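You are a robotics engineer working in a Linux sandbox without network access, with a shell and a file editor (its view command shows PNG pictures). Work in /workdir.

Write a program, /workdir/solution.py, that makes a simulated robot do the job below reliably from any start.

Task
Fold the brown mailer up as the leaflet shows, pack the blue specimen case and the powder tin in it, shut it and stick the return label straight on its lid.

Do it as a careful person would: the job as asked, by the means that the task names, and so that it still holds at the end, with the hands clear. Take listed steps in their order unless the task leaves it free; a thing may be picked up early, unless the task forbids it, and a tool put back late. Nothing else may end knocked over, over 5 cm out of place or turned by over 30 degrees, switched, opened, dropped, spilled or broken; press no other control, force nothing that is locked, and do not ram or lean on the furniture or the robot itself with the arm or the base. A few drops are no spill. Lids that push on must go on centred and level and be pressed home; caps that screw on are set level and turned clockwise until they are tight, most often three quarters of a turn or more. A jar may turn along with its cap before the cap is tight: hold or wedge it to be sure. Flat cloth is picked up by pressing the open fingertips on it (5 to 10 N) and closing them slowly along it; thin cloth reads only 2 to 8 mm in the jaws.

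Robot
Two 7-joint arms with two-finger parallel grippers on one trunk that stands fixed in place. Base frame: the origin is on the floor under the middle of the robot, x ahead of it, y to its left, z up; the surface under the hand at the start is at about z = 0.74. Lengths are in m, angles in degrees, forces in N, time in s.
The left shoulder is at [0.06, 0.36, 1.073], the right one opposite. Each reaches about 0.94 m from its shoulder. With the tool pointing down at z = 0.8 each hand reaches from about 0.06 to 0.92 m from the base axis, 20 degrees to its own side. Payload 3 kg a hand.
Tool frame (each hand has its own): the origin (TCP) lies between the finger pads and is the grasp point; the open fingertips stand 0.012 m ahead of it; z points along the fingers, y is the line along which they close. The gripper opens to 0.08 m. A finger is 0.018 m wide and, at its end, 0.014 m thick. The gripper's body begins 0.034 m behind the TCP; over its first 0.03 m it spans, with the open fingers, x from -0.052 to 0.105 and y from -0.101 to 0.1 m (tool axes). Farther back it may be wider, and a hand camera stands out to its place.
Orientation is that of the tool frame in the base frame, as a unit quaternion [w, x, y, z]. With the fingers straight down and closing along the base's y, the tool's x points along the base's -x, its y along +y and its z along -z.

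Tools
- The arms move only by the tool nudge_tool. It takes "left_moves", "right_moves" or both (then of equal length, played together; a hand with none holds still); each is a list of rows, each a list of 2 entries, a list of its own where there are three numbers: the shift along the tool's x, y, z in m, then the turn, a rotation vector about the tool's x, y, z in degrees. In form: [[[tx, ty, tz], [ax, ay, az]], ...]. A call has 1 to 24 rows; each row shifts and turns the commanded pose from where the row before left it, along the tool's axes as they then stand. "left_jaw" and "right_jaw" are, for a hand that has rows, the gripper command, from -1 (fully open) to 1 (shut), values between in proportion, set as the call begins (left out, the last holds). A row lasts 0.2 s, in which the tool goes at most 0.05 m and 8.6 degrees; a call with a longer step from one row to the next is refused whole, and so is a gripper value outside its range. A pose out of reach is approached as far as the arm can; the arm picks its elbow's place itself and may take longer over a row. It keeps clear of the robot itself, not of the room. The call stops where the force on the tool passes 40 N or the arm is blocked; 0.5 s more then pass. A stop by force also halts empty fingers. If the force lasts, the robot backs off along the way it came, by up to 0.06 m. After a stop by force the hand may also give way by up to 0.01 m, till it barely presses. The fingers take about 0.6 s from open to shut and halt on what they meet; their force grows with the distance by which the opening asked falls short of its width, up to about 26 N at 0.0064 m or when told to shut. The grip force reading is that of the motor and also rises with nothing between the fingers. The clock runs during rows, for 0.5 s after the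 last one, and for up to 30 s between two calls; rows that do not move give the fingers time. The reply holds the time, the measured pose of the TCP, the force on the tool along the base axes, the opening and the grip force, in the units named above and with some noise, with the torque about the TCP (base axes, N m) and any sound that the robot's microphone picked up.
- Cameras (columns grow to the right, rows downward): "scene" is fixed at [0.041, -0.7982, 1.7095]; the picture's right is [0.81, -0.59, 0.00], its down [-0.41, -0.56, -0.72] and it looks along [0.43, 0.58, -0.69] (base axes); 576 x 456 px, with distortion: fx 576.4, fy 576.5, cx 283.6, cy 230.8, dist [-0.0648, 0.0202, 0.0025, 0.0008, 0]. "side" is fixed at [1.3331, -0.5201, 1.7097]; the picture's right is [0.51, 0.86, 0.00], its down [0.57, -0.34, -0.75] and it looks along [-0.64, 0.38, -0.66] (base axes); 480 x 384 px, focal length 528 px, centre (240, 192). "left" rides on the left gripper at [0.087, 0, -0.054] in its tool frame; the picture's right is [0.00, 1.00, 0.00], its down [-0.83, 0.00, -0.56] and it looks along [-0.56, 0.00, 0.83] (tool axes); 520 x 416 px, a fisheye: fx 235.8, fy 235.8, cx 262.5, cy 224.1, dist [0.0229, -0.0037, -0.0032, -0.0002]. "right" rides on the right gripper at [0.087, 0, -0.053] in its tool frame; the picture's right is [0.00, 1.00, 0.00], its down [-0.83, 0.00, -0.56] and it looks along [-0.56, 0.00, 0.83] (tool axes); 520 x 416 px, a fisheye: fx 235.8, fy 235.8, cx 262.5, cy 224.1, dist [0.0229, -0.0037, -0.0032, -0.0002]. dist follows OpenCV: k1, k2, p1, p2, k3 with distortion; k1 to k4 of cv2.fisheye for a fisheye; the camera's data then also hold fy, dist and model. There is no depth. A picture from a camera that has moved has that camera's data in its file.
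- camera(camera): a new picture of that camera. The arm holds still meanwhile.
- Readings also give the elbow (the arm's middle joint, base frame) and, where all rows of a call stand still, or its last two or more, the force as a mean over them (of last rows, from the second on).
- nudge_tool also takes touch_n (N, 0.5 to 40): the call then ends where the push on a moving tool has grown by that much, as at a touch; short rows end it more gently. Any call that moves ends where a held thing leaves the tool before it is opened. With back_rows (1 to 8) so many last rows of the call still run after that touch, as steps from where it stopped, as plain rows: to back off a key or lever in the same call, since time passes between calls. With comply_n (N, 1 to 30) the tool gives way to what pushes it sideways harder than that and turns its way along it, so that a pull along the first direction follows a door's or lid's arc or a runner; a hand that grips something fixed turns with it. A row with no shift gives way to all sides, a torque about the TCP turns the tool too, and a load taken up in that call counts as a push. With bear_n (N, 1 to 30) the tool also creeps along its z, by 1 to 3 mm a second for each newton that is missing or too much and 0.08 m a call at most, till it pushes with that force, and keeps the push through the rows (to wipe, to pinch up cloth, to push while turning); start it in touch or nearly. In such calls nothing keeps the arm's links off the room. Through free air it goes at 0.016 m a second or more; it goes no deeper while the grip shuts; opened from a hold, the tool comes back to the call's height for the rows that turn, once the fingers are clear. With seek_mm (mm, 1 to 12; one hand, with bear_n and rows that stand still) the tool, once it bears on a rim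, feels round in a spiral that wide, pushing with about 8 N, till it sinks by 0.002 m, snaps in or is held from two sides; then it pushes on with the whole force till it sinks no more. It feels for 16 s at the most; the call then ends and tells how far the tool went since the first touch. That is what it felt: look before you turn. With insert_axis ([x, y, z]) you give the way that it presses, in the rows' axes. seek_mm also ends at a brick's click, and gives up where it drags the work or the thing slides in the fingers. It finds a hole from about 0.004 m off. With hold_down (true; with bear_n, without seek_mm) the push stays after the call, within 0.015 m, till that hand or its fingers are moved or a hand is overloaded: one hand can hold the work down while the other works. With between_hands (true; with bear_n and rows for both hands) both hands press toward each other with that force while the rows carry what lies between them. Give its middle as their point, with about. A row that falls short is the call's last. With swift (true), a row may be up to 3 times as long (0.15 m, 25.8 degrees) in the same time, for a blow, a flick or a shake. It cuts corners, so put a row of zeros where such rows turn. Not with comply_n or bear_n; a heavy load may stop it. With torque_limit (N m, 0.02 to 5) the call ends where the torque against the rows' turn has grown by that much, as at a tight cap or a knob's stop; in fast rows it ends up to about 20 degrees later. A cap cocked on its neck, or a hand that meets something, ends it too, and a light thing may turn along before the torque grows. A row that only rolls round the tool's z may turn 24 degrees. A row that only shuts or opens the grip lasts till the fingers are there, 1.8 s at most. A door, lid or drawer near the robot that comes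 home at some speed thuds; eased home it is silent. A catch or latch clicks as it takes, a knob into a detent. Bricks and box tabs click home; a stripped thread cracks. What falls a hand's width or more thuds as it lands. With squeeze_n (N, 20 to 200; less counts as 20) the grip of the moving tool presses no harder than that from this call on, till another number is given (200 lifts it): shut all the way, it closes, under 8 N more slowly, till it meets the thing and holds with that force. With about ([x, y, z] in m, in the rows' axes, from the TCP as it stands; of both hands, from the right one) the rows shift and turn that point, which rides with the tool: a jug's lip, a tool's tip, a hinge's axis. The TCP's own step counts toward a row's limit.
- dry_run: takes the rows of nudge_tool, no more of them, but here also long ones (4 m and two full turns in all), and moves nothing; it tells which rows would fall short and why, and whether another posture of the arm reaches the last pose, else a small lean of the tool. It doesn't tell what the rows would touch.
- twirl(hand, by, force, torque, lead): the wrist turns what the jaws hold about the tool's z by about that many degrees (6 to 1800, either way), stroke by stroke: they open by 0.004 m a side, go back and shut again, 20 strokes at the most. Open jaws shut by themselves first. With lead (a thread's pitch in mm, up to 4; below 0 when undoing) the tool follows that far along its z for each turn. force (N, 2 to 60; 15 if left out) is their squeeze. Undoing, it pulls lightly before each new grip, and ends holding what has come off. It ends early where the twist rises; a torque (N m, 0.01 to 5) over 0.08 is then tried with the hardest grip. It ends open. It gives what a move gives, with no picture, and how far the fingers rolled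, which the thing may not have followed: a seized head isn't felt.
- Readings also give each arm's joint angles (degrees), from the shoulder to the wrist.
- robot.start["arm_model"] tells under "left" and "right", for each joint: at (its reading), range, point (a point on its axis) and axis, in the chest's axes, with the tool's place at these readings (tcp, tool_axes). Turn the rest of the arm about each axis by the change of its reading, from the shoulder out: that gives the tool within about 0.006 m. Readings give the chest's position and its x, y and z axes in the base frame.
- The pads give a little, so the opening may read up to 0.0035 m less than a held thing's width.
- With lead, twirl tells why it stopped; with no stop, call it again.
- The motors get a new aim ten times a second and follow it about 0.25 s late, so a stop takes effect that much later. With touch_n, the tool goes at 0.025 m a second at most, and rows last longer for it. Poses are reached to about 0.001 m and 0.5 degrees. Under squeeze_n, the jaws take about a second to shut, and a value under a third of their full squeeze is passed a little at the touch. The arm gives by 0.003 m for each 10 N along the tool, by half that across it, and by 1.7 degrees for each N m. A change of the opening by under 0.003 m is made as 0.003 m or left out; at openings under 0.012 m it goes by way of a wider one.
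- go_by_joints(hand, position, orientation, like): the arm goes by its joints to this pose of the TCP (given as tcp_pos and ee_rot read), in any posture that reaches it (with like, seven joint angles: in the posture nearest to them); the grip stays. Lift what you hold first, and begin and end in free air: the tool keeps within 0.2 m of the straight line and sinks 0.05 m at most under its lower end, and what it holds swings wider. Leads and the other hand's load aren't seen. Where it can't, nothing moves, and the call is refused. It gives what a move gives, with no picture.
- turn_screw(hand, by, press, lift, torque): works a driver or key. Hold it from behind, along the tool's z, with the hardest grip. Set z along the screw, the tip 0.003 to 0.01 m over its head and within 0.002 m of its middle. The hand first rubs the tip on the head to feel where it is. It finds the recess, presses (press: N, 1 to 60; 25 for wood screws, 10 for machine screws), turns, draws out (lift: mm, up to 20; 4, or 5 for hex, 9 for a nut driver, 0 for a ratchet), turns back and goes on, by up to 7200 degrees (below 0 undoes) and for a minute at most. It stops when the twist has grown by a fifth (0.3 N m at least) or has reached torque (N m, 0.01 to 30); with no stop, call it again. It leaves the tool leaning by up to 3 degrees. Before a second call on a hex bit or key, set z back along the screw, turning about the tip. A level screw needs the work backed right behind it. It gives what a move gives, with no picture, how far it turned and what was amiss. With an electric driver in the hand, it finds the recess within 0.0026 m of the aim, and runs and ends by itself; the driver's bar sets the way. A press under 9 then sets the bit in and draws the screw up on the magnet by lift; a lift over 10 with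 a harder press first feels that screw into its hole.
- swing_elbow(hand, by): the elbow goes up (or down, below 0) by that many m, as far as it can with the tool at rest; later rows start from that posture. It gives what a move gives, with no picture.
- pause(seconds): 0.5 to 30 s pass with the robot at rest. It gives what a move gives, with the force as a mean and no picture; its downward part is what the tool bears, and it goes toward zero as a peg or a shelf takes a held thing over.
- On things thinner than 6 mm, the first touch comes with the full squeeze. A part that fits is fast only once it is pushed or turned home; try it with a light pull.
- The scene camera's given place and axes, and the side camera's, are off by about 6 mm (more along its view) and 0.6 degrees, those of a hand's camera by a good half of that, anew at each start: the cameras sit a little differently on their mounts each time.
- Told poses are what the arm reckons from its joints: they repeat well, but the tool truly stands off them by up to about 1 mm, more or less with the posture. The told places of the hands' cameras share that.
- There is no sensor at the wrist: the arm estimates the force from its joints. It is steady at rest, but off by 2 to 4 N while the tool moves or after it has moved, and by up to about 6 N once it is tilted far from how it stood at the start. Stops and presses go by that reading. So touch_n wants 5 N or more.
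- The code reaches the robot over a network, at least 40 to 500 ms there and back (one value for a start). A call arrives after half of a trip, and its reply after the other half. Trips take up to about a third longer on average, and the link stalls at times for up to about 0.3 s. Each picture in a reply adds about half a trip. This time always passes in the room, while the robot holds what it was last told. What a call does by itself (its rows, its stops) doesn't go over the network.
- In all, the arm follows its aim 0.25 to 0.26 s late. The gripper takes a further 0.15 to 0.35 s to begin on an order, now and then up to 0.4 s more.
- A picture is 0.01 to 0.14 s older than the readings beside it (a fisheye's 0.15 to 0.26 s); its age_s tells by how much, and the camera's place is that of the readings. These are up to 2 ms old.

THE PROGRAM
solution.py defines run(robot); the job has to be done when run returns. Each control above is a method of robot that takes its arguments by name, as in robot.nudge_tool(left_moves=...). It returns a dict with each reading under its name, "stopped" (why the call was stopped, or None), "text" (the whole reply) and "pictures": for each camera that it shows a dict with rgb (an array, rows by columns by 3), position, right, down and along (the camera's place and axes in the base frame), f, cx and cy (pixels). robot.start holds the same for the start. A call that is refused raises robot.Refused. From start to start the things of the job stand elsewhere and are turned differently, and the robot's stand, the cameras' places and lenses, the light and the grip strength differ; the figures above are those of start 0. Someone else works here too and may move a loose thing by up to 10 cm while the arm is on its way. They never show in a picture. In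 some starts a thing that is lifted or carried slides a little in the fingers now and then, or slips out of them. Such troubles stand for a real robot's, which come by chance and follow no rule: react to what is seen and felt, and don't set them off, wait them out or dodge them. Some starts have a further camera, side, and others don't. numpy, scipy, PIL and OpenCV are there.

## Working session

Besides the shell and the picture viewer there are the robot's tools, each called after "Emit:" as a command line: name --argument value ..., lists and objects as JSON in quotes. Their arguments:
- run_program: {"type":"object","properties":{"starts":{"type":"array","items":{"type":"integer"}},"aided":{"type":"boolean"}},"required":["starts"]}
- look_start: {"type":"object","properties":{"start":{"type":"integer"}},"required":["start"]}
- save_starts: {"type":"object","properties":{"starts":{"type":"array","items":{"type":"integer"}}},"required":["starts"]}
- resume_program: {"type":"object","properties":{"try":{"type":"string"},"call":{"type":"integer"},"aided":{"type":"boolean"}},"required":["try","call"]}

Start 0 reads:
clock: 0.0
left_tcp_pos: [0.5916, 0.3554, 1.0518]
left_ee_rot: [0.0, 0.0, 1.0, 0.0]
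left_ft_force: [0.0, 0.0, 0.0]
left_wrist_torque: [0.0, 0.0, 0.0]
left_gripper_width: 0.0801
left_grasp_force: 0.0
left_joint angles: [0.6, -1.5, -0.1, 123.4, 0.0, 58.2, 0.5]
left_elbow: [0.1341, 0.359, 1.3909]
right_tcp_pos: [0.516, -0.1548, 1.0747]
right_ee_rot: [0.0, 0.0, 1.0, 0.0]
right_ft_force: [0.0, 0.0, 0.0]
right_wrist_torque: [0.0, 0.0, 0.0]
right_gripper_width: 0.0801
right_grasp_force: 0.0
right_joint angles: [18.6, -8.2, 5.4, 127.5, 0.9, 60.7, 23.6]
right_elbow: [0.092, -0.3412, 1.3969]
chest position: [0.0001, -0.0, 1.0732]
chest axes: [[1.0, 0.0, 0.0], [0.0, 1.0, 0.0], [0.0, 0.0, 1.0]]
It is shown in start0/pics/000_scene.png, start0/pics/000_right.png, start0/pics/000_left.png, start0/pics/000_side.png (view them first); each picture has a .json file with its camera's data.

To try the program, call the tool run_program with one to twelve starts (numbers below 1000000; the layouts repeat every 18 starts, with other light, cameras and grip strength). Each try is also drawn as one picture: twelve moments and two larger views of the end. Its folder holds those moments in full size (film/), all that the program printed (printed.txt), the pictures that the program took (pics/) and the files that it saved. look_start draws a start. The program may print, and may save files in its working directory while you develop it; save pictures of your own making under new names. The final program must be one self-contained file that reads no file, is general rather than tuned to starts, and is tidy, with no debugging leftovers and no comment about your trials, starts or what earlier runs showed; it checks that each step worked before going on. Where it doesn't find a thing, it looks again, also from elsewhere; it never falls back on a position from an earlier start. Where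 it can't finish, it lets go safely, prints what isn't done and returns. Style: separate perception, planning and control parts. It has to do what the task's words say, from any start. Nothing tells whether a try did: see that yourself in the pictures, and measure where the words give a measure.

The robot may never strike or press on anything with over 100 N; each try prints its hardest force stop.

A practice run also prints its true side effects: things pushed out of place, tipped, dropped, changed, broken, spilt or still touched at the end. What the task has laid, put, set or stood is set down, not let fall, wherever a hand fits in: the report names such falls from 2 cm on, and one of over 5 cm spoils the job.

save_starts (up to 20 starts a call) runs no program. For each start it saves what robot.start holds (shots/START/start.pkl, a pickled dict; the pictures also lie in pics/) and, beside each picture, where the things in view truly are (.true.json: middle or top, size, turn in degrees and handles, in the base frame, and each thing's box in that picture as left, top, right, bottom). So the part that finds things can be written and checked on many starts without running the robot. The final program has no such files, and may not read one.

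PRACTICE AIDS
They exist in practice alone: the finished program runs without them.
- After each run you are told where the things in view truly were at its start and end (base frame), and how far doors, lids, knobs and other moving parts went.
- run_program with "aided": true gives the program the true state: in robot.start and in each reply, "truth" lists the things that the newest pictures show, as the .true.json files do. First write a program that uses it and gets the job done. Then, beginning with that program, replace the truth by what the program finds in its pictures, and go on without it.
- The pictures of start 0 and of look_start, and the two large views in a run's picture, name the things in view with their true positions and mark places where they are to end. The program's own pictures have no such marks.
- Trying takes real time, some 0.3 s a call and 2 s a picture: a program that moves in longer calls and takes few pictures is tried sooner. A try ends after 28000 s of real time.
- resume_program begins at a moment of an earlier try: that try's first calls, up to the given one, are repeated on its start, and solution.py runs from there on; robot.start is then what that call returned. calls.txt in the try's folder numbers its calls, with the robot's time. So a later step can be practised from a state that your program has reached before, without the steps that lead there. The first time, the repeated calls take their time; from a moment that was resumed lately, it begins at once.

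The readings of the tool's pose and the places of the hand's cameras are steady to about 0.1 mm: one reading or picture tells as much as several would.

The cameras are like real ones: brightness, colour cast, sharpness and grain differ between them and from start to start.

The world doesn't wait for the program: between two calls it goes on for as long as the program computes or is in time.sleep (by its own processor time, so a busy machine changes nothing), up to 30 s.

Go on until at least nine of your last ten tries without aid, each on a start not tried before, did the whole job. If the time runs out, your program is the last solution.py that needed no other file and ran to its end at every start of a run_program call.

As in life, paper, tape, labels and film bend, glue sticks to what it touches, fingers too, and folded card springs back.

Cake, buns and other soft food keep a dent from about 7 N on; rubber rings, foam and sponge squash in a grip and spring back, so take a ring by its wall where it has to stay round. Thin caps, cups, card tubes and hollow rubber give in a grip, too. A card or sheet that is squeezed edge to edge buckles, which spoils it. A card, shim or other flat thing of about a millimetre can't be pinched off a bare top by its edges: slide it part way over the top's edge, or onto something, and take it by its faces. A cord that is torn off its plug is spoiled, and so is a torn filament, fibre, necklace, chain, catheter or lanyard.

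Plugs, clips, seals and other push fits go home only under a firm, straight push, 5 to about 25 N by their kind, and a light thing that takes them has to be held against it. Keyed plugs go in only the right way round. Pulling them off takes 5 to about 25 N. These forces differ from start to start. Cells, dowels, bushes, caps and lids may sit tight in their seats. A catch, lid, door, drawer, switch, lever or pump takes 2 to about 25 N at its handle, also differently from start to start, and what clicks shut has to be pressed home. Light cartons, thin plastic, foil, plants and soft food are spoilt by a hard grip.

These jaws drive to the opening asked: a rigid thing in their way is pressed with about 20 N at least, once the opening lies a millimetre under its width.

```bash
cd /workdir; ls -laR . | head -50; cat start0/pics/*.json; nproc; free -g; python3 -V
```

```text
.:
total 16
drwxr-xr-x  4 agent agent 4096 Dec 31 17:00 .
drwxr-xr-x 22 root  root  4096 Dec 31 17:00 ..
drwxr-xr-x  2 agent agent 4096 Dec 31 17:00 pics
drwxr-xr-x  3 agent agent 4096 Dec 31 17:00 start0

./pics:
total 8
drwxr-xr-x 2 agent agent 4096 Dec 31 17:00 .
drwxr-xr-x 4 agent agent 4096 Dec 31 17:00 ..

./start0:
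total 12
drwxr-xr-x 3 agent agent 4096 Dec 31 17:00 .
drwxr-xr-x 4 agent agent 4096 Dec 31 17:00 ..
drwxr-xr-x 2 agent agent 4096 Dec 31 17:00 pics

./start0/pics:
total 1308
drwxr-xr-x 2 agent agent   4096 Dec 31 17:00 .
drwxr-xr-x 3 agent agent   4096 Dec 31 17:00 ..
-rw-r--r-- 1 agent agent    271 Jan  1  1970 000_left.json
-rw-r--r-- 1 agent agent 298612 Jan  1  1970 000_left.png
-rw-r--r-- 1 agent agent    274 Jan  1  1970 000_right.json
-rw-r--r-- 1 agent agent 313935 Jan  1  1970 000_right.png
-rw-r--r-- 1 agent agent    276 Jan  1  1970 000_scene.json
-rw-r--r-- 1 agent agent 381125 Jan  1  1970 000_scene.png
-rw-r--r-- 1 agent agent    198 Jan  1  1970 000_side.json
-rw-r--r-- 1 agent agent 315266 Jan  1  1970 000_side.png
{"position": [0.5047, 0.3555, 1.1047], "right": [-0.0009, 1.0, 0.0011], "down": [0.8271, 0.0002, 0.562], "along": [0.562, 0.0014, -0.8271], "f": 235.8, "cx": 262.5, "cy": 224.1, "fy": 235.8, "dist": [0.0229, -0.0037, -0.0032, -0.0002], "model": "fisheye", "age_s": 0.247}{"position": [0.4298, -0.1541, 1.1286], "right": [0.0001, 1.0, 0.0011], "down": [0.8267, -0.0007, 0.5627], "along": [0.5627, 0.0009, -0.8267], "f": 235.8, "cx": 262.5, "cy": 224.1, "fy": 235.8, "dist": [0.0229, -0.0037, -0.0032, -0.0002], "model": "fisheye", "age_s": 0.178}{"position": [0.041, -0.7982, 1.7095], "right": [0.8079, -0.5893, 0.0], "down": [-0.4076, -0.5588, -0.7222], "along": [0.4256, 0.5835, -0.6917], "f": 576.4, "cx": 283.6, "cy": 230.8, "fy": 576.5, "dist": [-0.0648, 0.0202, 0.0025, 0.0008, 0], "model": "radial", "age_s": 0.084}{"position": [1.3331, -0.5201, 1.7097], "right": [0.5101, 0.8601, 0.0], "down": [0.5696, -0.3378, -0.7493], "along": [-0.6445, 0.3822, -0.6622], "f": 527.5, "cx": 240.0, "cy": 192.0, "age_s": 0.077}2
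               total        used        free      shared  buff/cache   available
Mem:               3           0           3           0           0           3
Swap:              0           0           0
Python 3.13.15
```

View /workdir/start0/pics/000_scene.png

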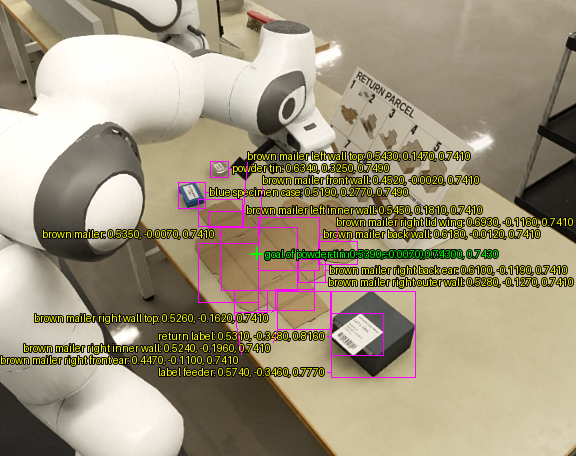

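View /workdir/start0/pics/000_right.png

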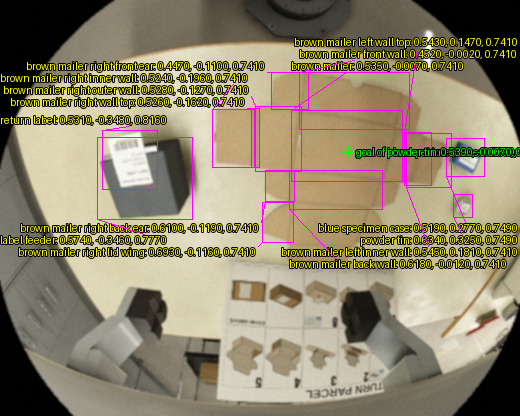

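View /workdir/start0/pics/000_left.png

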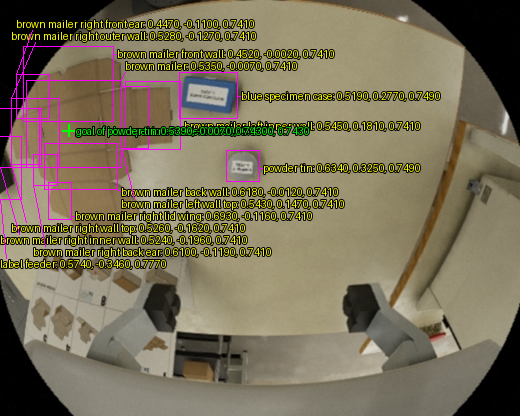

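View /workdir/start0/pics/000_side.png

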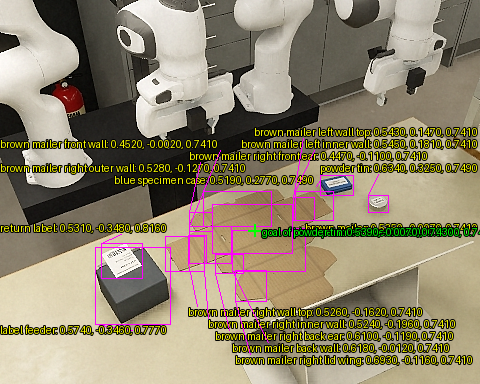

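Emit:
save_starts --starts '[0,1,2,3,4,5,6,7,8,9,10,11,12,13,14,15,16,17]'

```text
shots/0: start.pkl, pics/000_scene.true.json, pics/000_right.true.json, pics/000_left.true.json, pics/000_side.true.json
shots/1: start.pkl, pics/000_scene.true.json, pics/000_right.true.json, pics/000_left.true.json, pics/000_side.true.json
shots/2: start.pkl, pics/000_scene.true.json, pics/000_right.true.json, pics/000_left.true.json, pics/000_side.true.json
shots/3: start.pkl, pics/000_scene.true.json, pics/000_right.true.json, pics/000_left.true.json, pics/000_side.true.json
shots/4: start.pkl, pics/000_scene.true.json, pics/000_right.true.json, pics/000_left.true.json, pics/000_side.true.json
shots/5: start.pkl, pics/000_scene.true.json, pics/000_right.true.json, pics/000_left.true.json, pics/000_side.true.json
shots/6: start.pkl, pics/000_scene.true.json, pics/000_right.true.json, pics/000_left.true.json, pics/000_side.true.json
shots/7: start.pkl, pics/000_scene.true.json, pics/000_right.true.json, pics/000_left.true.json, pics/000_side.true.json
shots/8: start.pkl, pics/000_scene.true.json, pics/000_right.true.json, pics/000_left.true.json, pics/000_side.true.json
shots/9: start.pkl, pics/000_scene.true.json, pics/000_right.true.json, pics/000_left.true.json, pics/000_side.true.json
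shots/10: start.pkl, pics/000_scene.true.json, pics/000_right.true.json, pics/000_left.true.json, pics/000_side.true.json
shots/11: start.pkl, pics/000_scene.true.json, pics/000_right.true.json, pics/000_left.true.json, pics/000_side.true.json
shots/12: start.pkl, pics/000_scene.true.json, pics/000_right.true.json, pics/000_left.true.json, pics/000_side.true.json
shots/13: start.pkl, pics/000_scene.true.json, pics/000_right.true.json, pics/000_left.true.json, pics/000_side.true.json
shots/14: start.pkl, pics/000_scene.true.json, pics/000_right.true.json, pics/000_left.true.json, pics/000_side.true.json
shots/15: start.pkl, pics/000_scene.true.json, pics/000_right.true.json, pics/000_left.true.json, pics/000_side.true.json
shots/16: start.pkl, pics/000_scene.true.json, pics/000_right.true.json, pics/000_left.true.json, pics/000_side.true.json
shots/17: start.pkl, pics/000_scene.true.json, pics/000_right.true.json, pics/000_left.true.json, pics/000_side.true.json
```

```bash
cd /workdir; ls -la shots/0 shots/0/pics; python3 -c "
import json
for c in ['scene','right','left','side']:
    d=json.load(open(f'shots/0/pics/000_{c}.true.json'))
    print(c, type(d))
    if c=='scene':
        for t in (d if isinstance(d,list) else d.items()): print(t)
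"; python3 -c "
import pickle
d=pickle.load(open('shots/0/start.pkl','rb'))
for k,v in d.items():
    if k=='pictures':
        for c,p in v.items(): print(c,{a:(b.shape if a=='rgb' else b) for a,b in p.items()})
    else: print(k,v)
"; pip list 2>/dev/null
```

```text
shots/0:
total 2596
drwxr-xr-x  3 agent agent    4096 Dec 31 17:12 .
drwxr-xr-x 20 agent agent    4096 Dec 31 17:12 ..
drwxr-xr-x  2 agent agent    4096 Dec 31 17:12 pics
-rw-r--r--  1 agent agent 2644203 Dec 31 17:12 start.pkl

shots/0/pics:
total 1240
drwxr-xr-x 2 agent agent   4096 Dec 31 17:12 .
drwxr-xr-x 3 agent agent   4096 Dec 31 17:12 ..
-rw-r--r-- 1 agent agent    271 Jan  1  1970 000_left.json
-rw-r--r-- 1 agent agent 276697 Jan  1  1970 000_left.png
-rw-r--r-- 1 agent agent   3322 Jan  1  1970 000_left.true.json
-rw-r--r-- 1 agent agent    274 Jan  1  1970 000_right.json
-rw-r--r-- 1 agent agent 290800 Jan  1  1970 000_right.png
-rw-r--r-- 1 agent agent   3372 Jan  1  1970 000_right.true.json
-rw-r--r-- 1 agent agent    276 Jan  1  1970 000_scene.json
-rw-r--r-- 1 agent agent 363247 Jan  1  1970 000_scene.png
-rw-r--r-- 1 agent agent   3375 Jan  1  1970 000_scene.true.json
-rw-r--r-- 1 agent agent    198 Jan  1  1970 000_side.json
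-rw-r--r-- 1 agent agent 294104 Jan  1  1970 000_side.png
-rw-r--r-- 1 agent agent   3374 Jan  1  1970 000_side.true.json
scene <class 'dict'>
('time_s', 0.0)
('things', [{'name': 'brown mailer', 'centre': [0.535, -0.007, 0.741], 'size': [0.176, 0.103, 0.003], 'yaw': -93.0, 'tilt': 0, 'foot_top_z': [0.74, 0.743], 'box': [221, 227, 297, 290]}, {'name': 'blue specimen case', 'centre': [0.519, 0.277, 0.749], 'size': [0.076, 0.048, 0.018], 'yaw': -102.0, 'tilt': 0, 'foot_top_z': [0.74, 0.758], 'box': [178, 182, 205, 208]}, {'name': 'brown mailer inside', 'top': [0.539, -0.007, 0.743], 'size': [0.132, 0.076], 'yaw': -93.0}, {'name': 'powder tin', 'centre': [0.634, 0.325, 0.749], 'size': [0.049, 0.049, 0.018], 'yaw': -96.0, 'tilt': 0, 'foot_top_z': [0.74, 0.758], 'box': [210, 161, 228, 177]}, {'name': 'return label', 'centre': [0.531, -0.348, 0.816], 'size': [0.06, 0.08, 0.0], 'yaw': -86.0, 'tilt': 0, 'foot_top_z': [0.815, 0.816], 'box': [331, 313, 383, 355]}, {'name': 'brown mailer right wall top', 'centre': [0.526, -0.162, 0.741], 'moves': 'turns', 'axis': [-1.0, 0.06, 0.0], 'pivot': [0.526, -0.158, 0.741], 'now': -0.0, 'shut_open': [90.0, 0.0], 'box': [275, 289, 314, 310]}, {'name': 'brown mailer right outer wall', 'centre': [0.528, -0.127, 0.741], 'moves': 'turns', 'axis': [-1.0, 0.06, 0.0], 'pivot': [0.53, -0.095, 0.741], 'now': -0.0, 'shut_open': [90.0, 0.0], 'box': [258, 270, 314, 310]}, {'name': 'brown mailer right inner wall', 'centre': [0.524, -0.196, 0.741], 'handles': [[0.523, -0.219, 0.741]], 'moves': 'turns', 'axis': [-1.0, 0.06, 0.0], 'pivot': [0.526, -0.165, 0.741], 'now': -0.0, 'shut_open': [90.0, 0.0], 'box': [277, 291, 330, 329]}, {'name': 'brown mailer right front ear', 'centre': [0.447, -0.11, 0.741], 'handles': [[0.45, -0.127, 0.741]], 'moves': 'turns', 'axis':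 [-1.0, 0.06, 0.0], 'pivot': [0.446, -0.087, 0.741], 'now': -0.0, 'shut_open': [90.0, 0.0], 'box': [234, 290, 267, 312]}, {'name': 'brown mailer right back ear', 'centre': [0.61, -0.119, 0.741], 'handles': [[0.605, -0.136, 0.741]], 'moves': 'turns', 'axis': [-1.0, 0.06, 0.0], 'pivot': [0.613, -0.097, 0.741], 'now': 0.0, 'shut_open': [90.0, 0.0], 'box': [298, 259, 325, 282]}, {'name': 'label feeder', 'centre': [0.574, -0.346, 0.777], 'size': [0.12, 0.118, 0.075], 'yaw': -86.0, 'tilt': 0, 'foot_top_z': [0.74, 0.815], 'box': [331, 291, 415, 377]}, {'name': 'brown mailer left inner wall', 'centre': [0.545, 0.181, 0.741], 'handles': [[0.547, 0.205, 0.741]], 'moves': 'turns', 'axis': [1.0, -0.06, 0.0], 'pivot': [0.544, 0.151, 0.741], 'now': -0.0, 'shut_open': [90.0, 0.0], 'box': [198, 199, 242, 226]}, {'name': 'brown mailer front wall', 'centre': [0.452, -0.002, 0.741], 'moves': 'turns', 'axis': [0.06, 1.0, 0.0], 'pivot': [0.483, -0.004, 0.741], 'now': 0.0, 'shut_open': [90.0, 0.0], 'box': [198, 243, 258, 302]}, {'name': 'brown mailer back wall', 'centre': [0.618, -0.012, 0.741], 'moves': 'turns', 'axis': [-0.06, -1.0, 0.0], 'pivot': [0.586, -0.01, 0.741], 'now': -0.0, 'shut_open': [90.0, 0.0], 'box': [258, 217, 319, 270]}, {'name': 'brown mailer left wall top', 'centre': [0.543, 0.147, 0.741], 'moves': 'turns', 'axis': [1.0, -0.06, 0.0], 'pivot': [0.543, 0.144, 0.741], 'now': -0.0, 'shut_open': [90.0, 0.0], 'box': [208, 211, 243, 227]}, {'name': 'brown mailer right lid wing', 'centre': [0.693, -0.116, 0.741], 'handles': [[0.701, -0.14, 0.741]], 'moves': 'turns', 'axis': [-1.0, 0.06, 0.0], 'pivot': [0.693, -0.093, 0.741], 'now': 0.0, 'shut_open': [90.0, 0.0], 'box': [318, 241, 357, 264]}])
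right <class 'dict'>
left <class 'dict'>
side <class 'dict'>
stopped None
text clock: 0.0
left_tcp_pos: [0.5916, 0.3554, 1.0518]
left_ee_rot: [0.0, 0.0, 1.0, 0.0]
left_ft_force: [0.0, 0.0, 0.0]
left_wrist_torque: [0.0, 0.0, 0.0]
left_gripper_width: 0.0801
left_grasp_force: 0.0
left_joint angles: [0.6, -1.5, -0.1, 123.4, 0.0, 58.2, 0.5]
left_elbow: [0.1341, 0.359, 1.3909]
right_tcp_pos: [0.516, -0.1548, 1.0747]
right_ee_rot: [0.0, 0.0, 1.0, 0.0]
right_ft_force: [0.0, 0.0, 0.0]
right_wrist_torque: [0.0, 0.0, 0.0]
right_gripper_width: 0.0801
right_grasp_force: 0.0
right_joint angles: [18.6, -8.2, 5.4, 127.5, 0.9, 60.7, 23.6]
right_elbow: [0.092, -0.3412, 1.3969]
chest position: [0.0001, -0.0, 1.0732]
chest axes: [[1.0, 0.0, 0.0], [0.0, 1.0, 0.0], [0.0, 0.0, 1.0]]
clock 0.0
left_tcp_pos [0.5916, 0.3554, 1.0518]
left_ee_rot [0.0, 0.0, 1.0, 0.0]
left_ft_force [0.0, 0.0, 0.0]
left_wrist_torque [0.0, 0.0, 0.0]
left_gripper_width 0.0801
left_grasp_force 0.0
left_joint angles [0.6, -1.5, -0.1, 123.4, 0.0, 58.2, 0.5]
left_elbow [0.1341, 0.359, 1.3909]
right_tcp_pos [0.516, -0.1548, 1.0747]
right_ee_rot [0.0, 0.0, 1.0, 0.0]
right_ft_force [0.0, 0.0, 0.0]
right_wrist_torque [0.0, 0.0, 0.0]
right_gripper_width 0.0801
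right_grasp_force 0.0
right_joint angles [18.6, -8.2, 5.4, 127.5, 0.9, 60.7, 23.6]
right_elbow [0.092, -0.3412, 1.3969]
chest position [0.0001, -0.0, 1.0732]
chest axes [[1.0, 0.0, 0.0], [0.0, 1.0, 0.0], [0.0, 0.0, 1.0]]
scene {'position': array([ 0.041 , -0.7982,  1.7095]), 'right': array([ 0.8079, -0.5893,  0.    ]), 'down': array([-0.4076, -0.5588, -0.7222]), 'along': array([ 0.4256,  0.5835, -0.6917]), 'f': 576.4, 'cx': 283.6, 'cy': 230.8, 'fy': 576.5, 'dist': array([-0.0648,  0.0202,  0.0025,  0.0008,  0.    ]), 'model': 'radial', 'age_s': 0.084, 'rgb': (456, 576, 3)}
right {'position': array([ 0.4298, -0.1541,  1.1286]), 'right': array([1.0e-04, 1.0e+00, 1.1e-03]), 'down': array([ 8.267e-01, -7.000e-04,  5.627e-01]), 'along': array([ 0.5627,  0.0009, -0.8267]), 'f': 235.8, 'cx': 262.5, 'cy': 224.1, 'fy': 235.8, 'dist': array([ 0.0229, -0.0037, -0.0032, -0.0002]), 'model': 'fisheye', 'age_s': 0.178, 'rgb': (416, 520, 3)}
left {'position': array([0.5047, 0.3555, 1.1047]), 'right': array([-9.0e-04,  1.0e+00,  1.1e-03]), 'down': array([8.271e-01, 2.000e-04, 5.620e-01]), 'along': array([ 0.562 ,  0.0014, -0.8271]), 'f': 235.8, 'cx': 262.5, 'cy': 224.1, 'fy': 235.8, 'dist': array([ 0.0229, -0.0037, -0.0032, -0.0002]), 'model': 'fisheye', 'age_s': 0.247, 'rgb': (416, 520, 3)}
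side {'position': array([ 1.3331, -0.5201,  1.7097]), 'right': array([0.5101, 0.8601, 0.    ]), 'down': array([ 0.5696, -0.3378, -0.7493]), 'along': array([-0.6445,  0.3822, -0.6622]), 'f': 527.5, 'cx': 240.0, 'cy': 192.0, 'age_s': 0.077, 'rgb': (384, 480, 3)}
arm_model {'left': {'at': [0.6, -1.55, -0.11, 123.35, -0.01, 58.2, 0.51], 'range': [[-164.0, 164.0], [-99.0, 99.0], [-164.0, 164.0], [6.0, 174.0], [-164.0, 164.0], [-33.0, 179.0], [-209.0, 119.0]], 'point': [[0.06, 0.36, 0.0], [0.06, 0.36, 0.0], [0.0515, 0.3601, 0.3159], [0.1339, 0.3594, 0.3181], [0.5037, 0.3563, 0.1858], [0.5037, 0.3563, 0.1858], [0.5917, 0.3555, 0.0788]], 'axis': [[0.0, 0.0, -1.0], [0.0104, 0.9999, 0.0], [0.027, -0.0003, -0.9996], [0.0085, 1.0, -0.0001], [-0.8498, 0.0072, 0.5271], [0.0085, 1.0, 0.0001], [0.0001, -0.0001, 1.0]], 'slides': [False, False, False, False, False, False, False], 'tcp': [0.5917, 0.3555, -0.0212], 'tool_axes': [[-1.0, -0.0004, 0.0001], [-0.0004, 1.0, 0.0001], [-0.0001, 0.0001, -1.0]]}, 'right': {'at': [18.6, -8.22, 5.43, 127.49, 0.86, 60.67, 23.58], 'range': [[-164.0, 164.0], [-99.0, 99.0], [-164.0, 164.0], [6.0, 174.0], [-164.0, 164.0], [-33.0, 179.0], [-209.0, 119.0]], 'point': [[0.06, -0.36, 0.0], [0.06, -0.36, 0.0], [0.0172, -0.3744, 0.3128], [0.0917, -0.3411, 0.3245], [0.4352, -0.19, 0.2085], [0.4352, -0.19, 0.2085], [0.516, -0.1549, 0.1016]], 'axis': [[0.0, 0.0, 1.0], [-0.3189, 0.9478, 0.0], [-0.1355, -0.0456, 0.9897], [-0.4063, 0.9136, -0.0135], [0.7995, 0.3483, -0.4894], [-0.3996, 0.9167, -0.0004], [0.0006, -0.0002, -1.0]], 'slides': [False, False, False, False, False, False, False], 'tcp': [0.516, -0.1549, 0.0016], 'tool_axes': [[-1.0, 0.0005, -0.0006], [0.0005, 1.0, -0.0002], [0.0006, -0.0002, -1.0]]}}
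```

```bash
cd /workdir; python3 - <<'E'
import json
for s in range(18):
    T={}
    for c in ['scene','right','left','side']:
        try: d=json.load(open(f'shots/{s}/pics/000_{c}.true.json'))
        except: continue
        for t in d['things']: T[t['name']]=t
    print('---',s)
    for n in ['brown mailer','brown mailer inside','blue specimen case','powder tin','return label','label feeder']:
        t=T.get(n)
        if t: print('  ',n,t.get('centre',t.get('top')),t['size'],t['yaw'])
    print('   others', [n for n in T if not n.startswith('brown mailer') and n not in ['blue specimen case','powder tin','return label','label feeder']])
E
python3 -c "import scipy,cv2,PIL,numpy;print(scipy.__version__,cv2.__version__,PIL.__version__,numpy.__version__)"; python3 -c "import matplotlib; print(matplotlib.__version__)"; python3 -c "import mujoco"; which gcc
```

```text
--- 0
   brown mailer [0.535, -0.007, 0.741] [0.176, 0.103, 0.003] -93.0
   brown mailer inside [0.539, -0.007, 0.743] [0.132, 0.076] -93.0
   blue specimen case [0.519, 0.277, 0.749] [0.076, 0.048, 0.018] -102.0
   powder tin [0.634, 0.325, 0.749] [0.049, 0.049, 0.018] -96.0
   return label [0.531, -0.348, 0.816] [0.06, 0.08, 0.0] -86.0
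   label feeder [0.574, -0.346, 0.777] [0.12, 0.118, 0.075] -86.0
   others []
--- 1
   brown mailer [0.562, -0.078, 0.741] [0.176, 0.103, 0.003] -59.0
   brown mailer inside [0.565, -0.076, 0.743] [0.132, 0.076] -59.0
   blue specimen case [0.58, 0.231, 0.749] [0.076, 0.048, 0.018] -116.0
   powder tin [0.715, 0.282, 0.749] [0.049, 0.049, 0.018] -90.0
   return label [0.619, -0.363, 0.816] [0.06, 0.08, 0.0] -76.0
   label feeder [0.661, -0.352, 0.777] [0.12, 0.118, 0.075] -76.0
   others []
--- 2
   brown mailer [0.579, 0.091, 0.742] [0.176, 0.103, 0.003] -131.0
   brown mailer inside [0.582, 0.089, 0.743] [0.132, 0.076] -131.0
   blue specimen case [0.536, 0.357, 0.749] [0.076, 0.048, 0.018] -88.0
   powder tin [0.662, 0.394, 0.749] [0.049, 0.049, 0.018] -84.0
   return label [0.563, -0.264, 0.816] [0.06, 0.08, 0.0] -92.0
   label feeder [0.606, -0.266, 0.777] [0.12, 0.118, 0.075] -92.0
   others []
--- 3
   brown mailer [0.525, -0.052, 0.741] [0.176, 0.103, 0.003] -110.0
   brown mailer inside [0.529, -0.054, 0.743] [0.132, 0.076] -110.0
   blue specimen case [0.484, 0.3, 0.749] [0.076, 0.048, 0.018] -71.0
   powder tin [0.635, 0.352, 0.749] [0.049, 0.049, 0.018] -103.0
   return label [0.536, -0.319, 0.816] [0.06, 0.08, 0.0] -80.0
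   label feeder [0.578, -0.311, 0.777] [0.12, 0.118, 0.075] -80.0
   others []
--- 4
   brown mailer [0.583, -0.022, 0.741] [0.176, 0.103, 0.003] -88.0
   brown mailer inside [0.587, -0.022, 0.743] [0.132, 0.076] -88.0
   blue specimen case [0.539, 0.28, 0.749] [0.076, 0.048, 0.018] -106.0
   powder tin [0.678, 0.24, 0.749] [0.049, 0.049, 0.018] -88.0
   return label [0.605, -0.377, 0.816] [0.06, 0.08, 0.0] -83.0
   label feeder [0.647, -0.372, 0.777] [0.12, 0.118, 0.075] -83.0
   others []
--- 5
   brown mailer [0.512, -0.076, 0.741] [0.176, 0.103, 0.003] -64.0
   brown mailer inside [0.516, -0.074, 0.743] [0.132, 0.076] -64.0
   blue specimen case [0.513, 0.238, 0.749] [0.076, 0.048, 0.018] -57.0
   powder tin [0.636, 0.304, 0.749] [0.049, 0.049, 0.018] -111.0
   return label [0.549, -0.37, 0.816] [0.06, 0.08, 0.0] -94.0
   label feeder [0.592, -0.373, 0.777] [0.12, 0.118, 0.075] -94.0
   others []
--- 6
   brown mailer [0.563, 0.092, 0.741] [0.176, 0.103, 0.003] -93.0
   brown mailer inside [0.567, 0.092, 0.743] [0.132, 0.076] -93.0
   blue specimen case [0.526, 0.421, 0.749] [0.076, 0.048, 0.018] -94.0
   powder tin [0.701, 0.422, 0.749] [0.049, 0.049, 0.018] -114.0
   return label [0.601, -0.215, 0.816] [0.06, 0.08, 0.0] -95.0
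   label feeder [0.644, -0.219, 0.777] [0.12, 0.118, 0.075] -95.0
   others []
--- 7
   brown mailer [0.57, -0.049, 0.741] [0.176, 0.103, 0.003] -91.0
   brown mailer inside [0.574, -0.049, 0.743] [0.132, 0.076] -91.0
   blue specimen case [0.552, 0.262, 0.749] [0.076, 0.048, 0.018] -121.0
   powder tin [0.689, 0.281, 0.749] [0.049, 0.049, 0.018] -68.0
   return label [0.618, -0.381, 0.816] [0.06, 0.08, 0.0] -107.0
   label feeder [0.659, -0.394, 0.777] [0.12, 0.118, 0.075] -107.0
   others []
--- 8
   brown mailer [0.52, -0.008, 0.741] [0.176, 0.103, 0.003] -63.0
   brown mailer inside [0.523, -0.006, 0.743] [0.132, 0.076] -63.0
   blue specimen case [0.501, 0.318, 0.749] [0.076, 0.048, 0.018] -71.0
   powder tin [0.635, 0.35, 0.749] [0.049, 0.049, 0.018] -67.0
   return label [0.554, -0.314, 0.816] [0.06, 0.08, 0.0] -121.0
   label feeder [0.591, -0.336, 0.777] [0.12, 0.118, 0.075] -121.0
   others []
--- 9
   brown mailer [0.563, 0.151, 0.741] [0.176, 0.103, 0.003] -118.0
   brown mailer inside [0.567, 0.149, 0.743] [0.132, 0.076] -118.0
   blue specimen case [0.544, 0.389, 0.749] [0.076, 0.048, 0.018] -95.0
   powder tin [0.702, 0.395, 0.749] [0.049, 0.049, 0.018] -60.0
   return label [0.624, -0.185, 0.816] [0.06, 0.08, 0.0] -120.0
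   others []
--- 10
   brown mailer [0.542, -0.048, 0.741] [0.176, 0.103, 0.003] -106.0
   brown mailer inside [0.546, -0.049, 0.743] [0.132, 0.076] -106.0
   blue specimen case [0.508, 0.288, 0.749] [0.076, 0.048, 0.018] -77.0
   powder tin [0.656, 0.321, 0.749] [0.049, 0.049, 0.018] -121.0
   return label [0.528, -0.351, 0.816] [0.06, 0.08, 0.0] -82.0
   label feeder [0.57, -0.344, 0.777] [0.12, 0.118, 0.075] -82.0
   others []
--- 11
   brown mailer [0.587, -0.006, 0.741] [0.176, 0.103, 0.003] -110.0
   brown mailer inside [0.591, -0.008, 0.743] [0.132, 0.076] -110.0
   blue specimen case [0.643, 0.397, 0.749] [0.076, 0.048, 0.018] -63.0
   powder tin [0.749, 0.349, 0.749] [0.049, 0.049, 0.018] -127.0
   return label [0.67, -0.256, 0.816] [0.06, 0.08, 0.0] -96.0
   label feeder [0.713, -0.261, 0.777] [0.12, 0.118, 0.075] -96.0
   others []
--- 12
   brown mailer [0.544, -0.036, 0.741] [0.176, 0.103, 0.003] -106.0
   brown mailer inside [0.548, -0.037, 0.743] [0.132, 0.076] -106.0
   blue specimen case [0.473, 0.268, 0.749] [0.076, 0.048, 0.018] -117.0
   powder tin [0.636, 0.225, 0.749] [0.049, 0.049, 0.018] -101.0
   return label [0.549, -0.371, 0.816] [0.06, 0.08, 0.0] -75.0
   label feeder [0.591, -0.36, 0.777] [0.12, 0.118, 0.075] -75.0
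   others []
--- 13
   brown mailer [0.512, 0.032, 0.741] [0.176, 0.103, 0.003] -126.0
   brown mailer inside [0.516, 0.03, 0.743] [0.132, 0.076] -126.0
   blue specimen case [0.537, 0.293, 0.749] [0.076, 0.048, 0.018] -109.0
   powder tin [0.631, 0.298, 0.749] [0.049, 0.049, 0.018] -65.0
   return label [0.569, -0.316, 0.816] [0.06, 0.08, 0.0] -90.0
   label feeder [0.612, -0.316, 0.777] [0.12, 0.118, 0.075] -90.0
   others []
--- 14
   brown mailer [0.495, -0.035, 0.741] [0.176, 0.103, 0.003] -95.0
   brown mailer inside [0.499, -0.036, 0.743] [0.132, 0.076] -95.0
   blue specimen case [0.518, 0.273, 0.749] [0.076, 0.048, 0.018] -87.0
   powder tin [0.621, 0.27, 0.749] [0.049, 0.049, 0.018] -93.0
   return label [0.547, -0.391, 0.816] [0.06, 0.08, 0.0] -85.0
   label feeder [0.59, -0.387, 0.777] [0.12, 0.118, 0.075] -85.0
   others []
--- 15
   brown mailer [0.548, 0.141, 0.741] [0.176, 0.103, 0.003] -118.0
   brown mailer inside [0.551, 0.139, 0.743] [0.132, 0.076] -118.0
   blue specimen case [0.47, 0.399, 0.749] [0.076, 0.048, 0.018] -75.0
   powder tin [0.641, 0.444, 0.749] [0.049, 0.049, 0.018] -81.0
   return label [0.564, -0.217, 0.816] [0.06, 0.08, 0.0] -101.0
   label feeder [0.606, -0.225, 0.777] [0.12, 0.118, 0.075] -101.0
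   others []
--- 16
   brown mailer [0.481, -0.01, 0.741] [0.176, 0.103, 0.003] -66.0
   brown mailer inside [0.485, -0.008, 0.743] [0.132, 0.076] -66.0
   blue specimen case [0.486, 0.364, 0.749] [0.076, 0.048, 0.018] -113.0
   powder tin [0.634, 0.398, 0.749] [0.049, 0.049, 0.018] -109.0
   return label [0.529, -0.293, 0.816] [0.06, 0.08, 0.0] -94.0
   label feeder [0.572, -0.295, 0.777] [0.12, 0.118, 0.075] -94.0
   others []
--- 17
   brown mailer [0.496, 0.005, 0.741] [0.176, 0.103, 0.003] -95.0
   brown mailer inside [0.5, 0.005, 0.743] [0.132, 0.076] -95.0
   blue specimen case [0.503, 0.294, 0.749] [0.076, 0.048, 0.018] -82.0
   powder tin [0.635, 0.308, 0.749] [0.049, 0.049, 0.018] -122.0
   return label [0.543, -0.346, 0.816] [0.06, 0.08, 0.0] -73.0
   label feeder [0.584, -0.334, 0.777] [0.12, 0.118, 0.075] -73.0
   others []
1.16.1 4.12.0 12.3.0 2.3.5Traceback (most recent call last):
  File "<string>", line 1, in <module>
    import matplotlib; print(matplotlib.__version__)
    ^^^^^^^^^^^^^^^^^
ModuleNotFoundError: No module named 'matplotlib'
which: no gcc in (/usr/local/sbin:/usr/local/bin:/usr/sbin:/usr/bin:/sbin:/bin)
```

```bash
cd /workdir; mkdir -p v; python3 - <<'E'
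from PIL import Image
ims=[Image.open(f'shots/0/pics/000_{c}.png') for c in ['scene','right','left','side']]
W=Image.new('RGB',(2200,1750))
W.paste(ims[0].resize((1152,912),Image.LANCZOS),(0,0))
W.paste(ims[1].resize((1040,832),Image.LANCZOS),(1152,0))
W.paste(ims[2].resize((1040,832),Image.LANCZOS),(1152,912))
W.paste(ims[3].resize((960,768),Image.LANCZOS),(0,912))
W.save('v/a.png')
E
```

```text
(no output)
```

View /workdir/v/a.png

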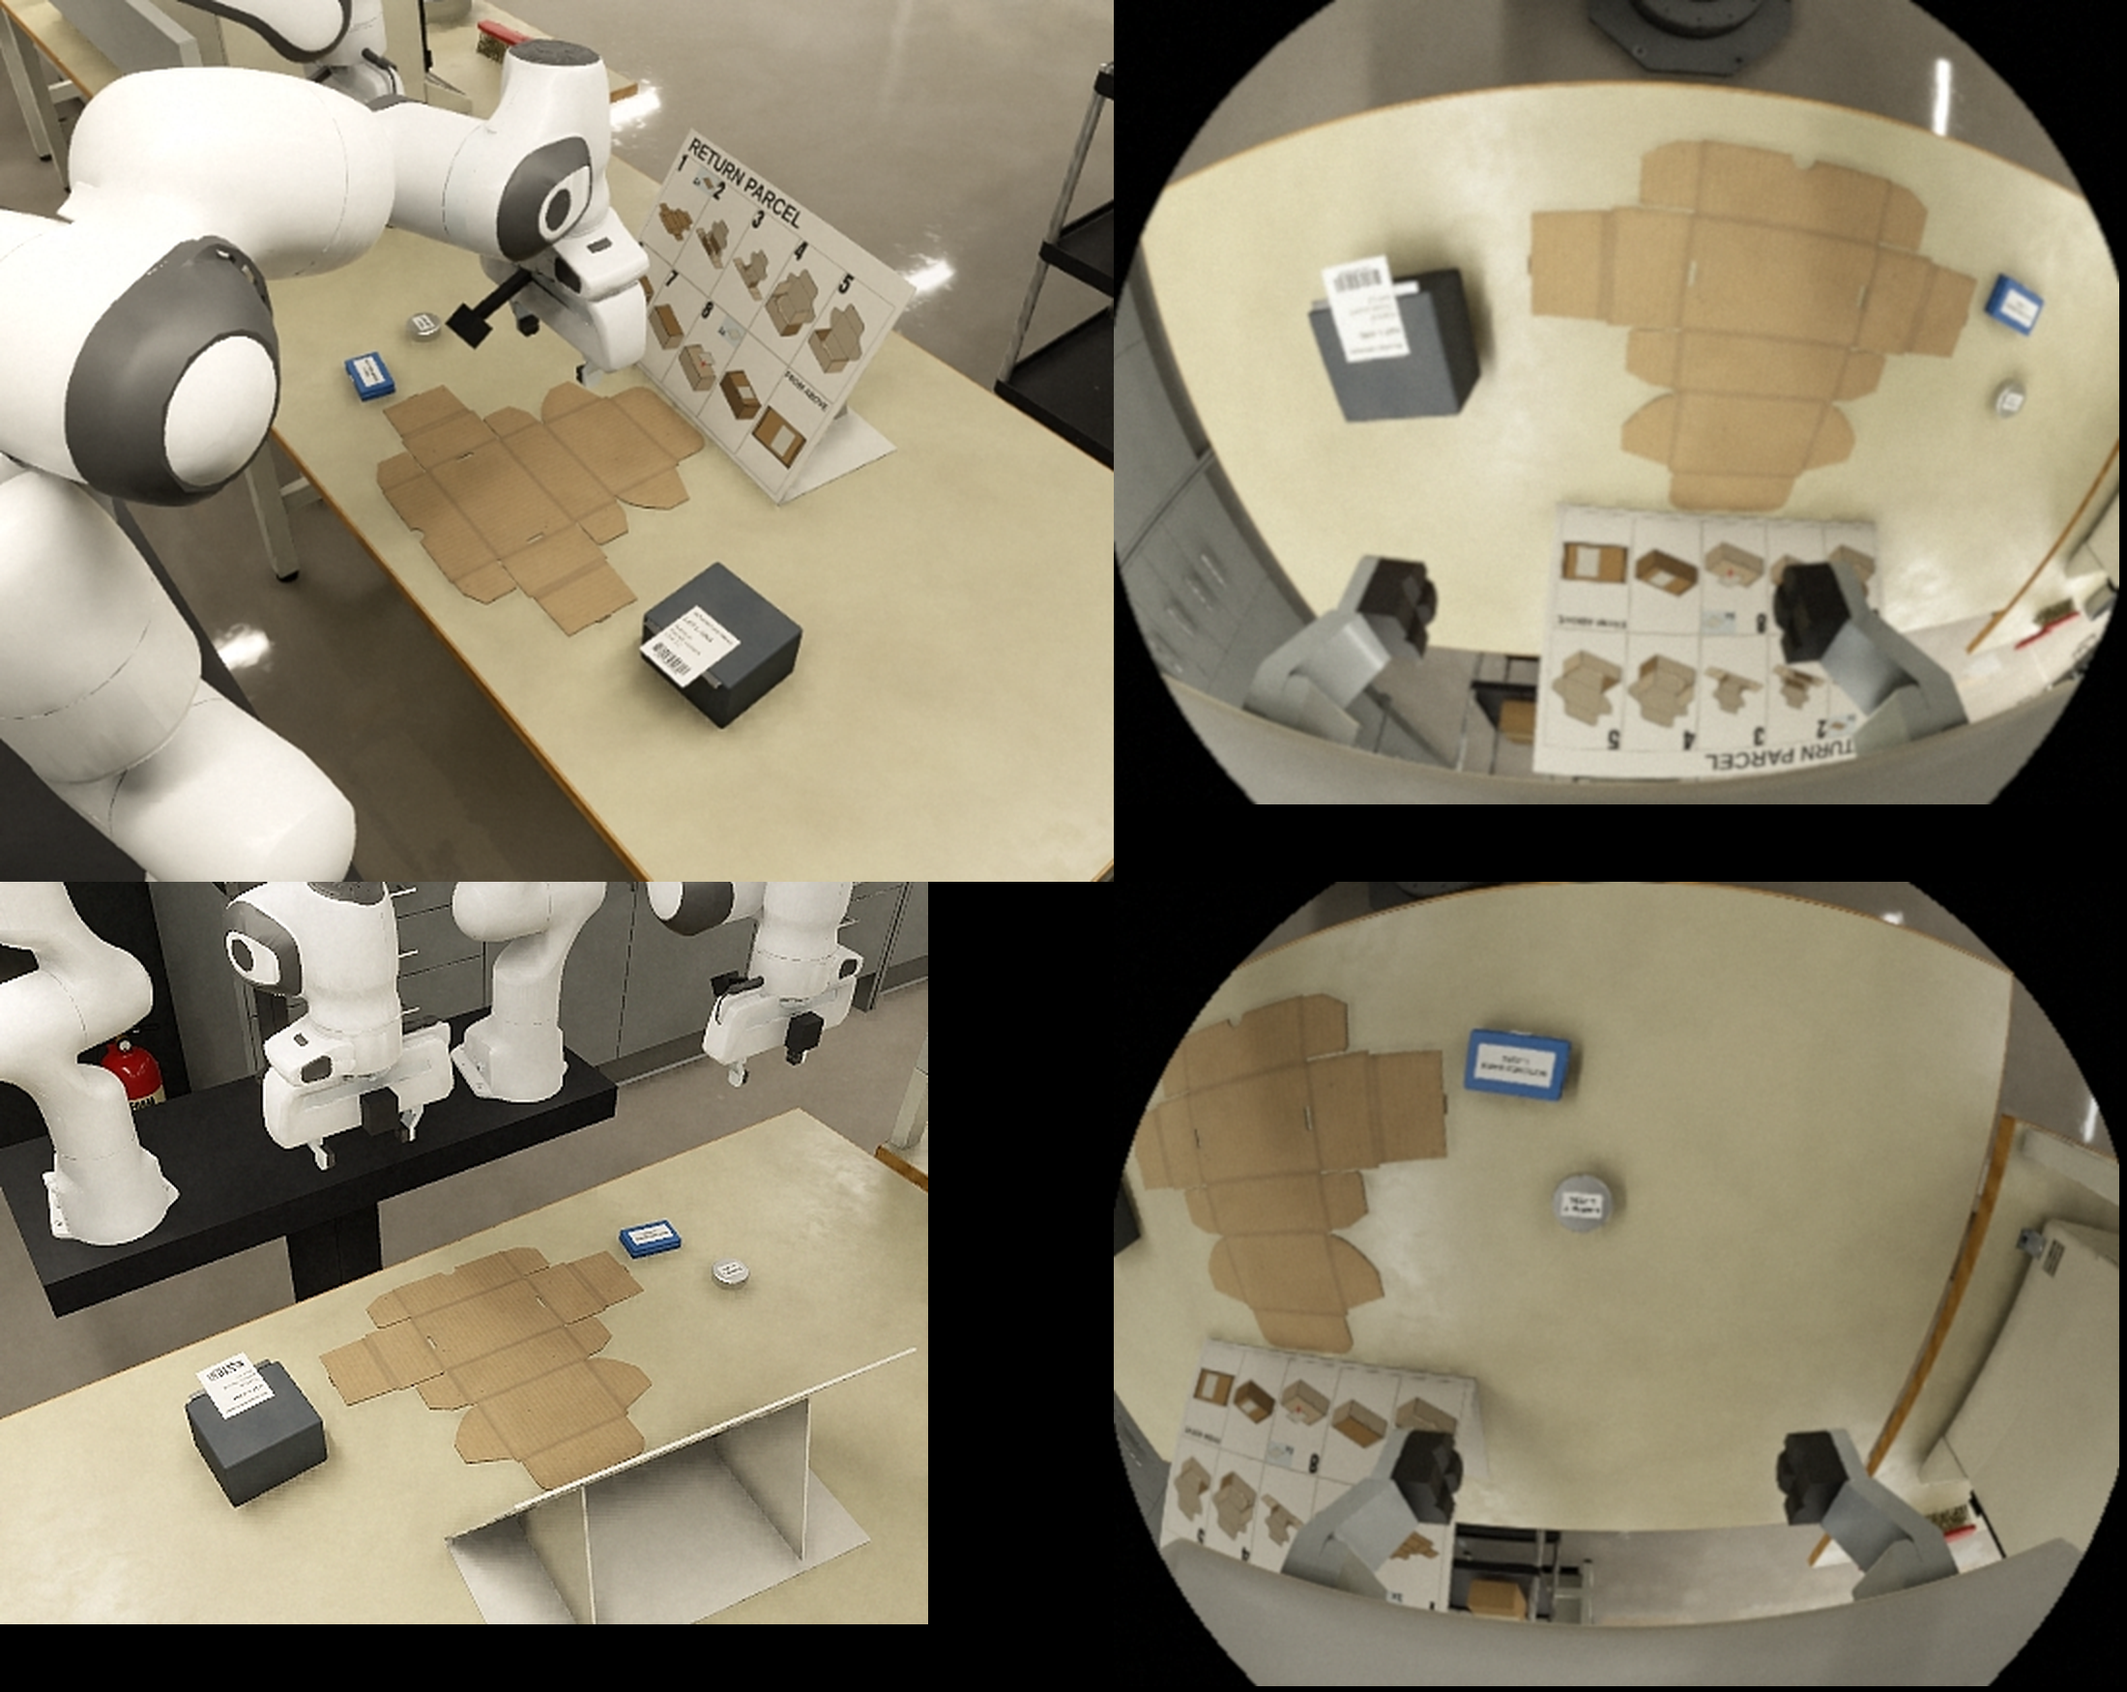

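```bash
cd /workdir; python3 - <<'E'
from PIL import Image
W=Image.new('RGB',(6*346,3*274))
for s in range(18):
    W.paste(Image.open(f'shots/{s}/pics/000_scene.png').resize((346,274),Image.LANCZOS),((s%6)*346,(s//6)*274))
W.save('v/a.png')
import json
T={}
for s in range(18):
    for c in ['scene','right','left','side']:
        try: d=json.load(open(f'shots/{s}/pics/000_{c}.true.json'))
        except: continue
        for t in d['things']: T.setdefault(t['name'],(s,t))
for n,(s,t) in T.items():
    if s!=0 or 'lid' in n or 'flap' in n: print(s,t)
print(list(T))
import os
print([s for s in range(18) if os.path.exists(f'shots/{s}/pics/000_side.png')])
E
```

```text
0 {'name': 'brown mailer right lid wing', 'centre': [0.693, -0.116, 0.741], 'handles': [[0.701, -0.14, 0.741]], 'moves': 'turns', 'axis': [-1.0, 0.06, 0.0], 'pivot': [0.693, -0.093, 0.741], 'now': 0.0, 'shut_open': [90.0, 0.0], 'box': [318, 241, 357, 264]}
1 {'name': 'brown mailer left lid wing', 'centre': [0.651, 0.092, 0.741], 'handles': [[0.648, 0.117, 0.741]], 'moves': 'turns', 'axis': [0.86, 0.51, 0.0], 'pivot': [0.662, 0.072, 0.741], 'now': 0.0, 'shut_open': [90.0, 0.0], 'box': [219, 286, 259, 310]}
1 {'name': 'brown mailer left back ear', 'centre': [0.576, 0.056, 0.741], 'handles': [[0.565, 0.069, 0.741]], 'moves': 'turns', 'axis': [0.86, 0.51, 0.0], 'pivot': [0.59, 0.038, 0.741], 'now': 0.0, 'shut_open': [90.0, 0.0], 'box': [262, 284, 290, 305]}
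1 {'name': 'brown mailer left outer wall', 'centre': [0.5, 0.025, 0.741], 'moves': 'turns', 'axis': [0.86, 0.51, 0.0], 'pivot': [0.516, -0.002, 0.741], 'now': -0.0, 'shut_open': [90.0, 0.0], 'box': [289, 279, 341, 309]}
1 {'name': 'brown mailer lid', 'centre': [0.703, 0.007, 0.741], 'moves': 'turns', 'axis': [0.51, -0.86, 0.0], 'pivot': [0.66, -0.019, 0.741], 'now': -0.0, 'shut_open': [90.0, 0.0], 'box': [215, 242, 260, 292]}
2 {'name': 'brown mailer left front ear', 'centre': [0.587, 0.226, 0.742], 'handles': [[0.601, 0.236, 0.742]], 'moves': 'turns', 'axis': [0.76, -0.65, 0.0], 'pivot': [0.57, 0.21, 0.742], 'now': -0.0, 'shut_open': [90.0, 0.0], 'box': [239, 296, 274, 321]}
['brown mailer', 'blue specimen case', 'brown mailer inside', 'powder tin', 'return label', 'brown mailer right wall top', 'brown mailer right outer wall', 'brown mailer right inner wall', 'brown mailer right front ear', 'brown mailer right back ear', 'label feeder', 'brown mailer left inner wall', 'brown mailer front wall', 'brown mailer back wall', 'brown mailer left wall top', 'brown mailer right lid wing', 'brown mailer left lid wing', 'brown mailer left back ear', 'brown mailer left outer wall', 'brown mailer lid', 'brown mailer left front ear']
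[0, 1, 2, 3, 4, 5, 6, 7, 8, 9, 10, 11, 12, 13, 14, 15, 16, 17]
```

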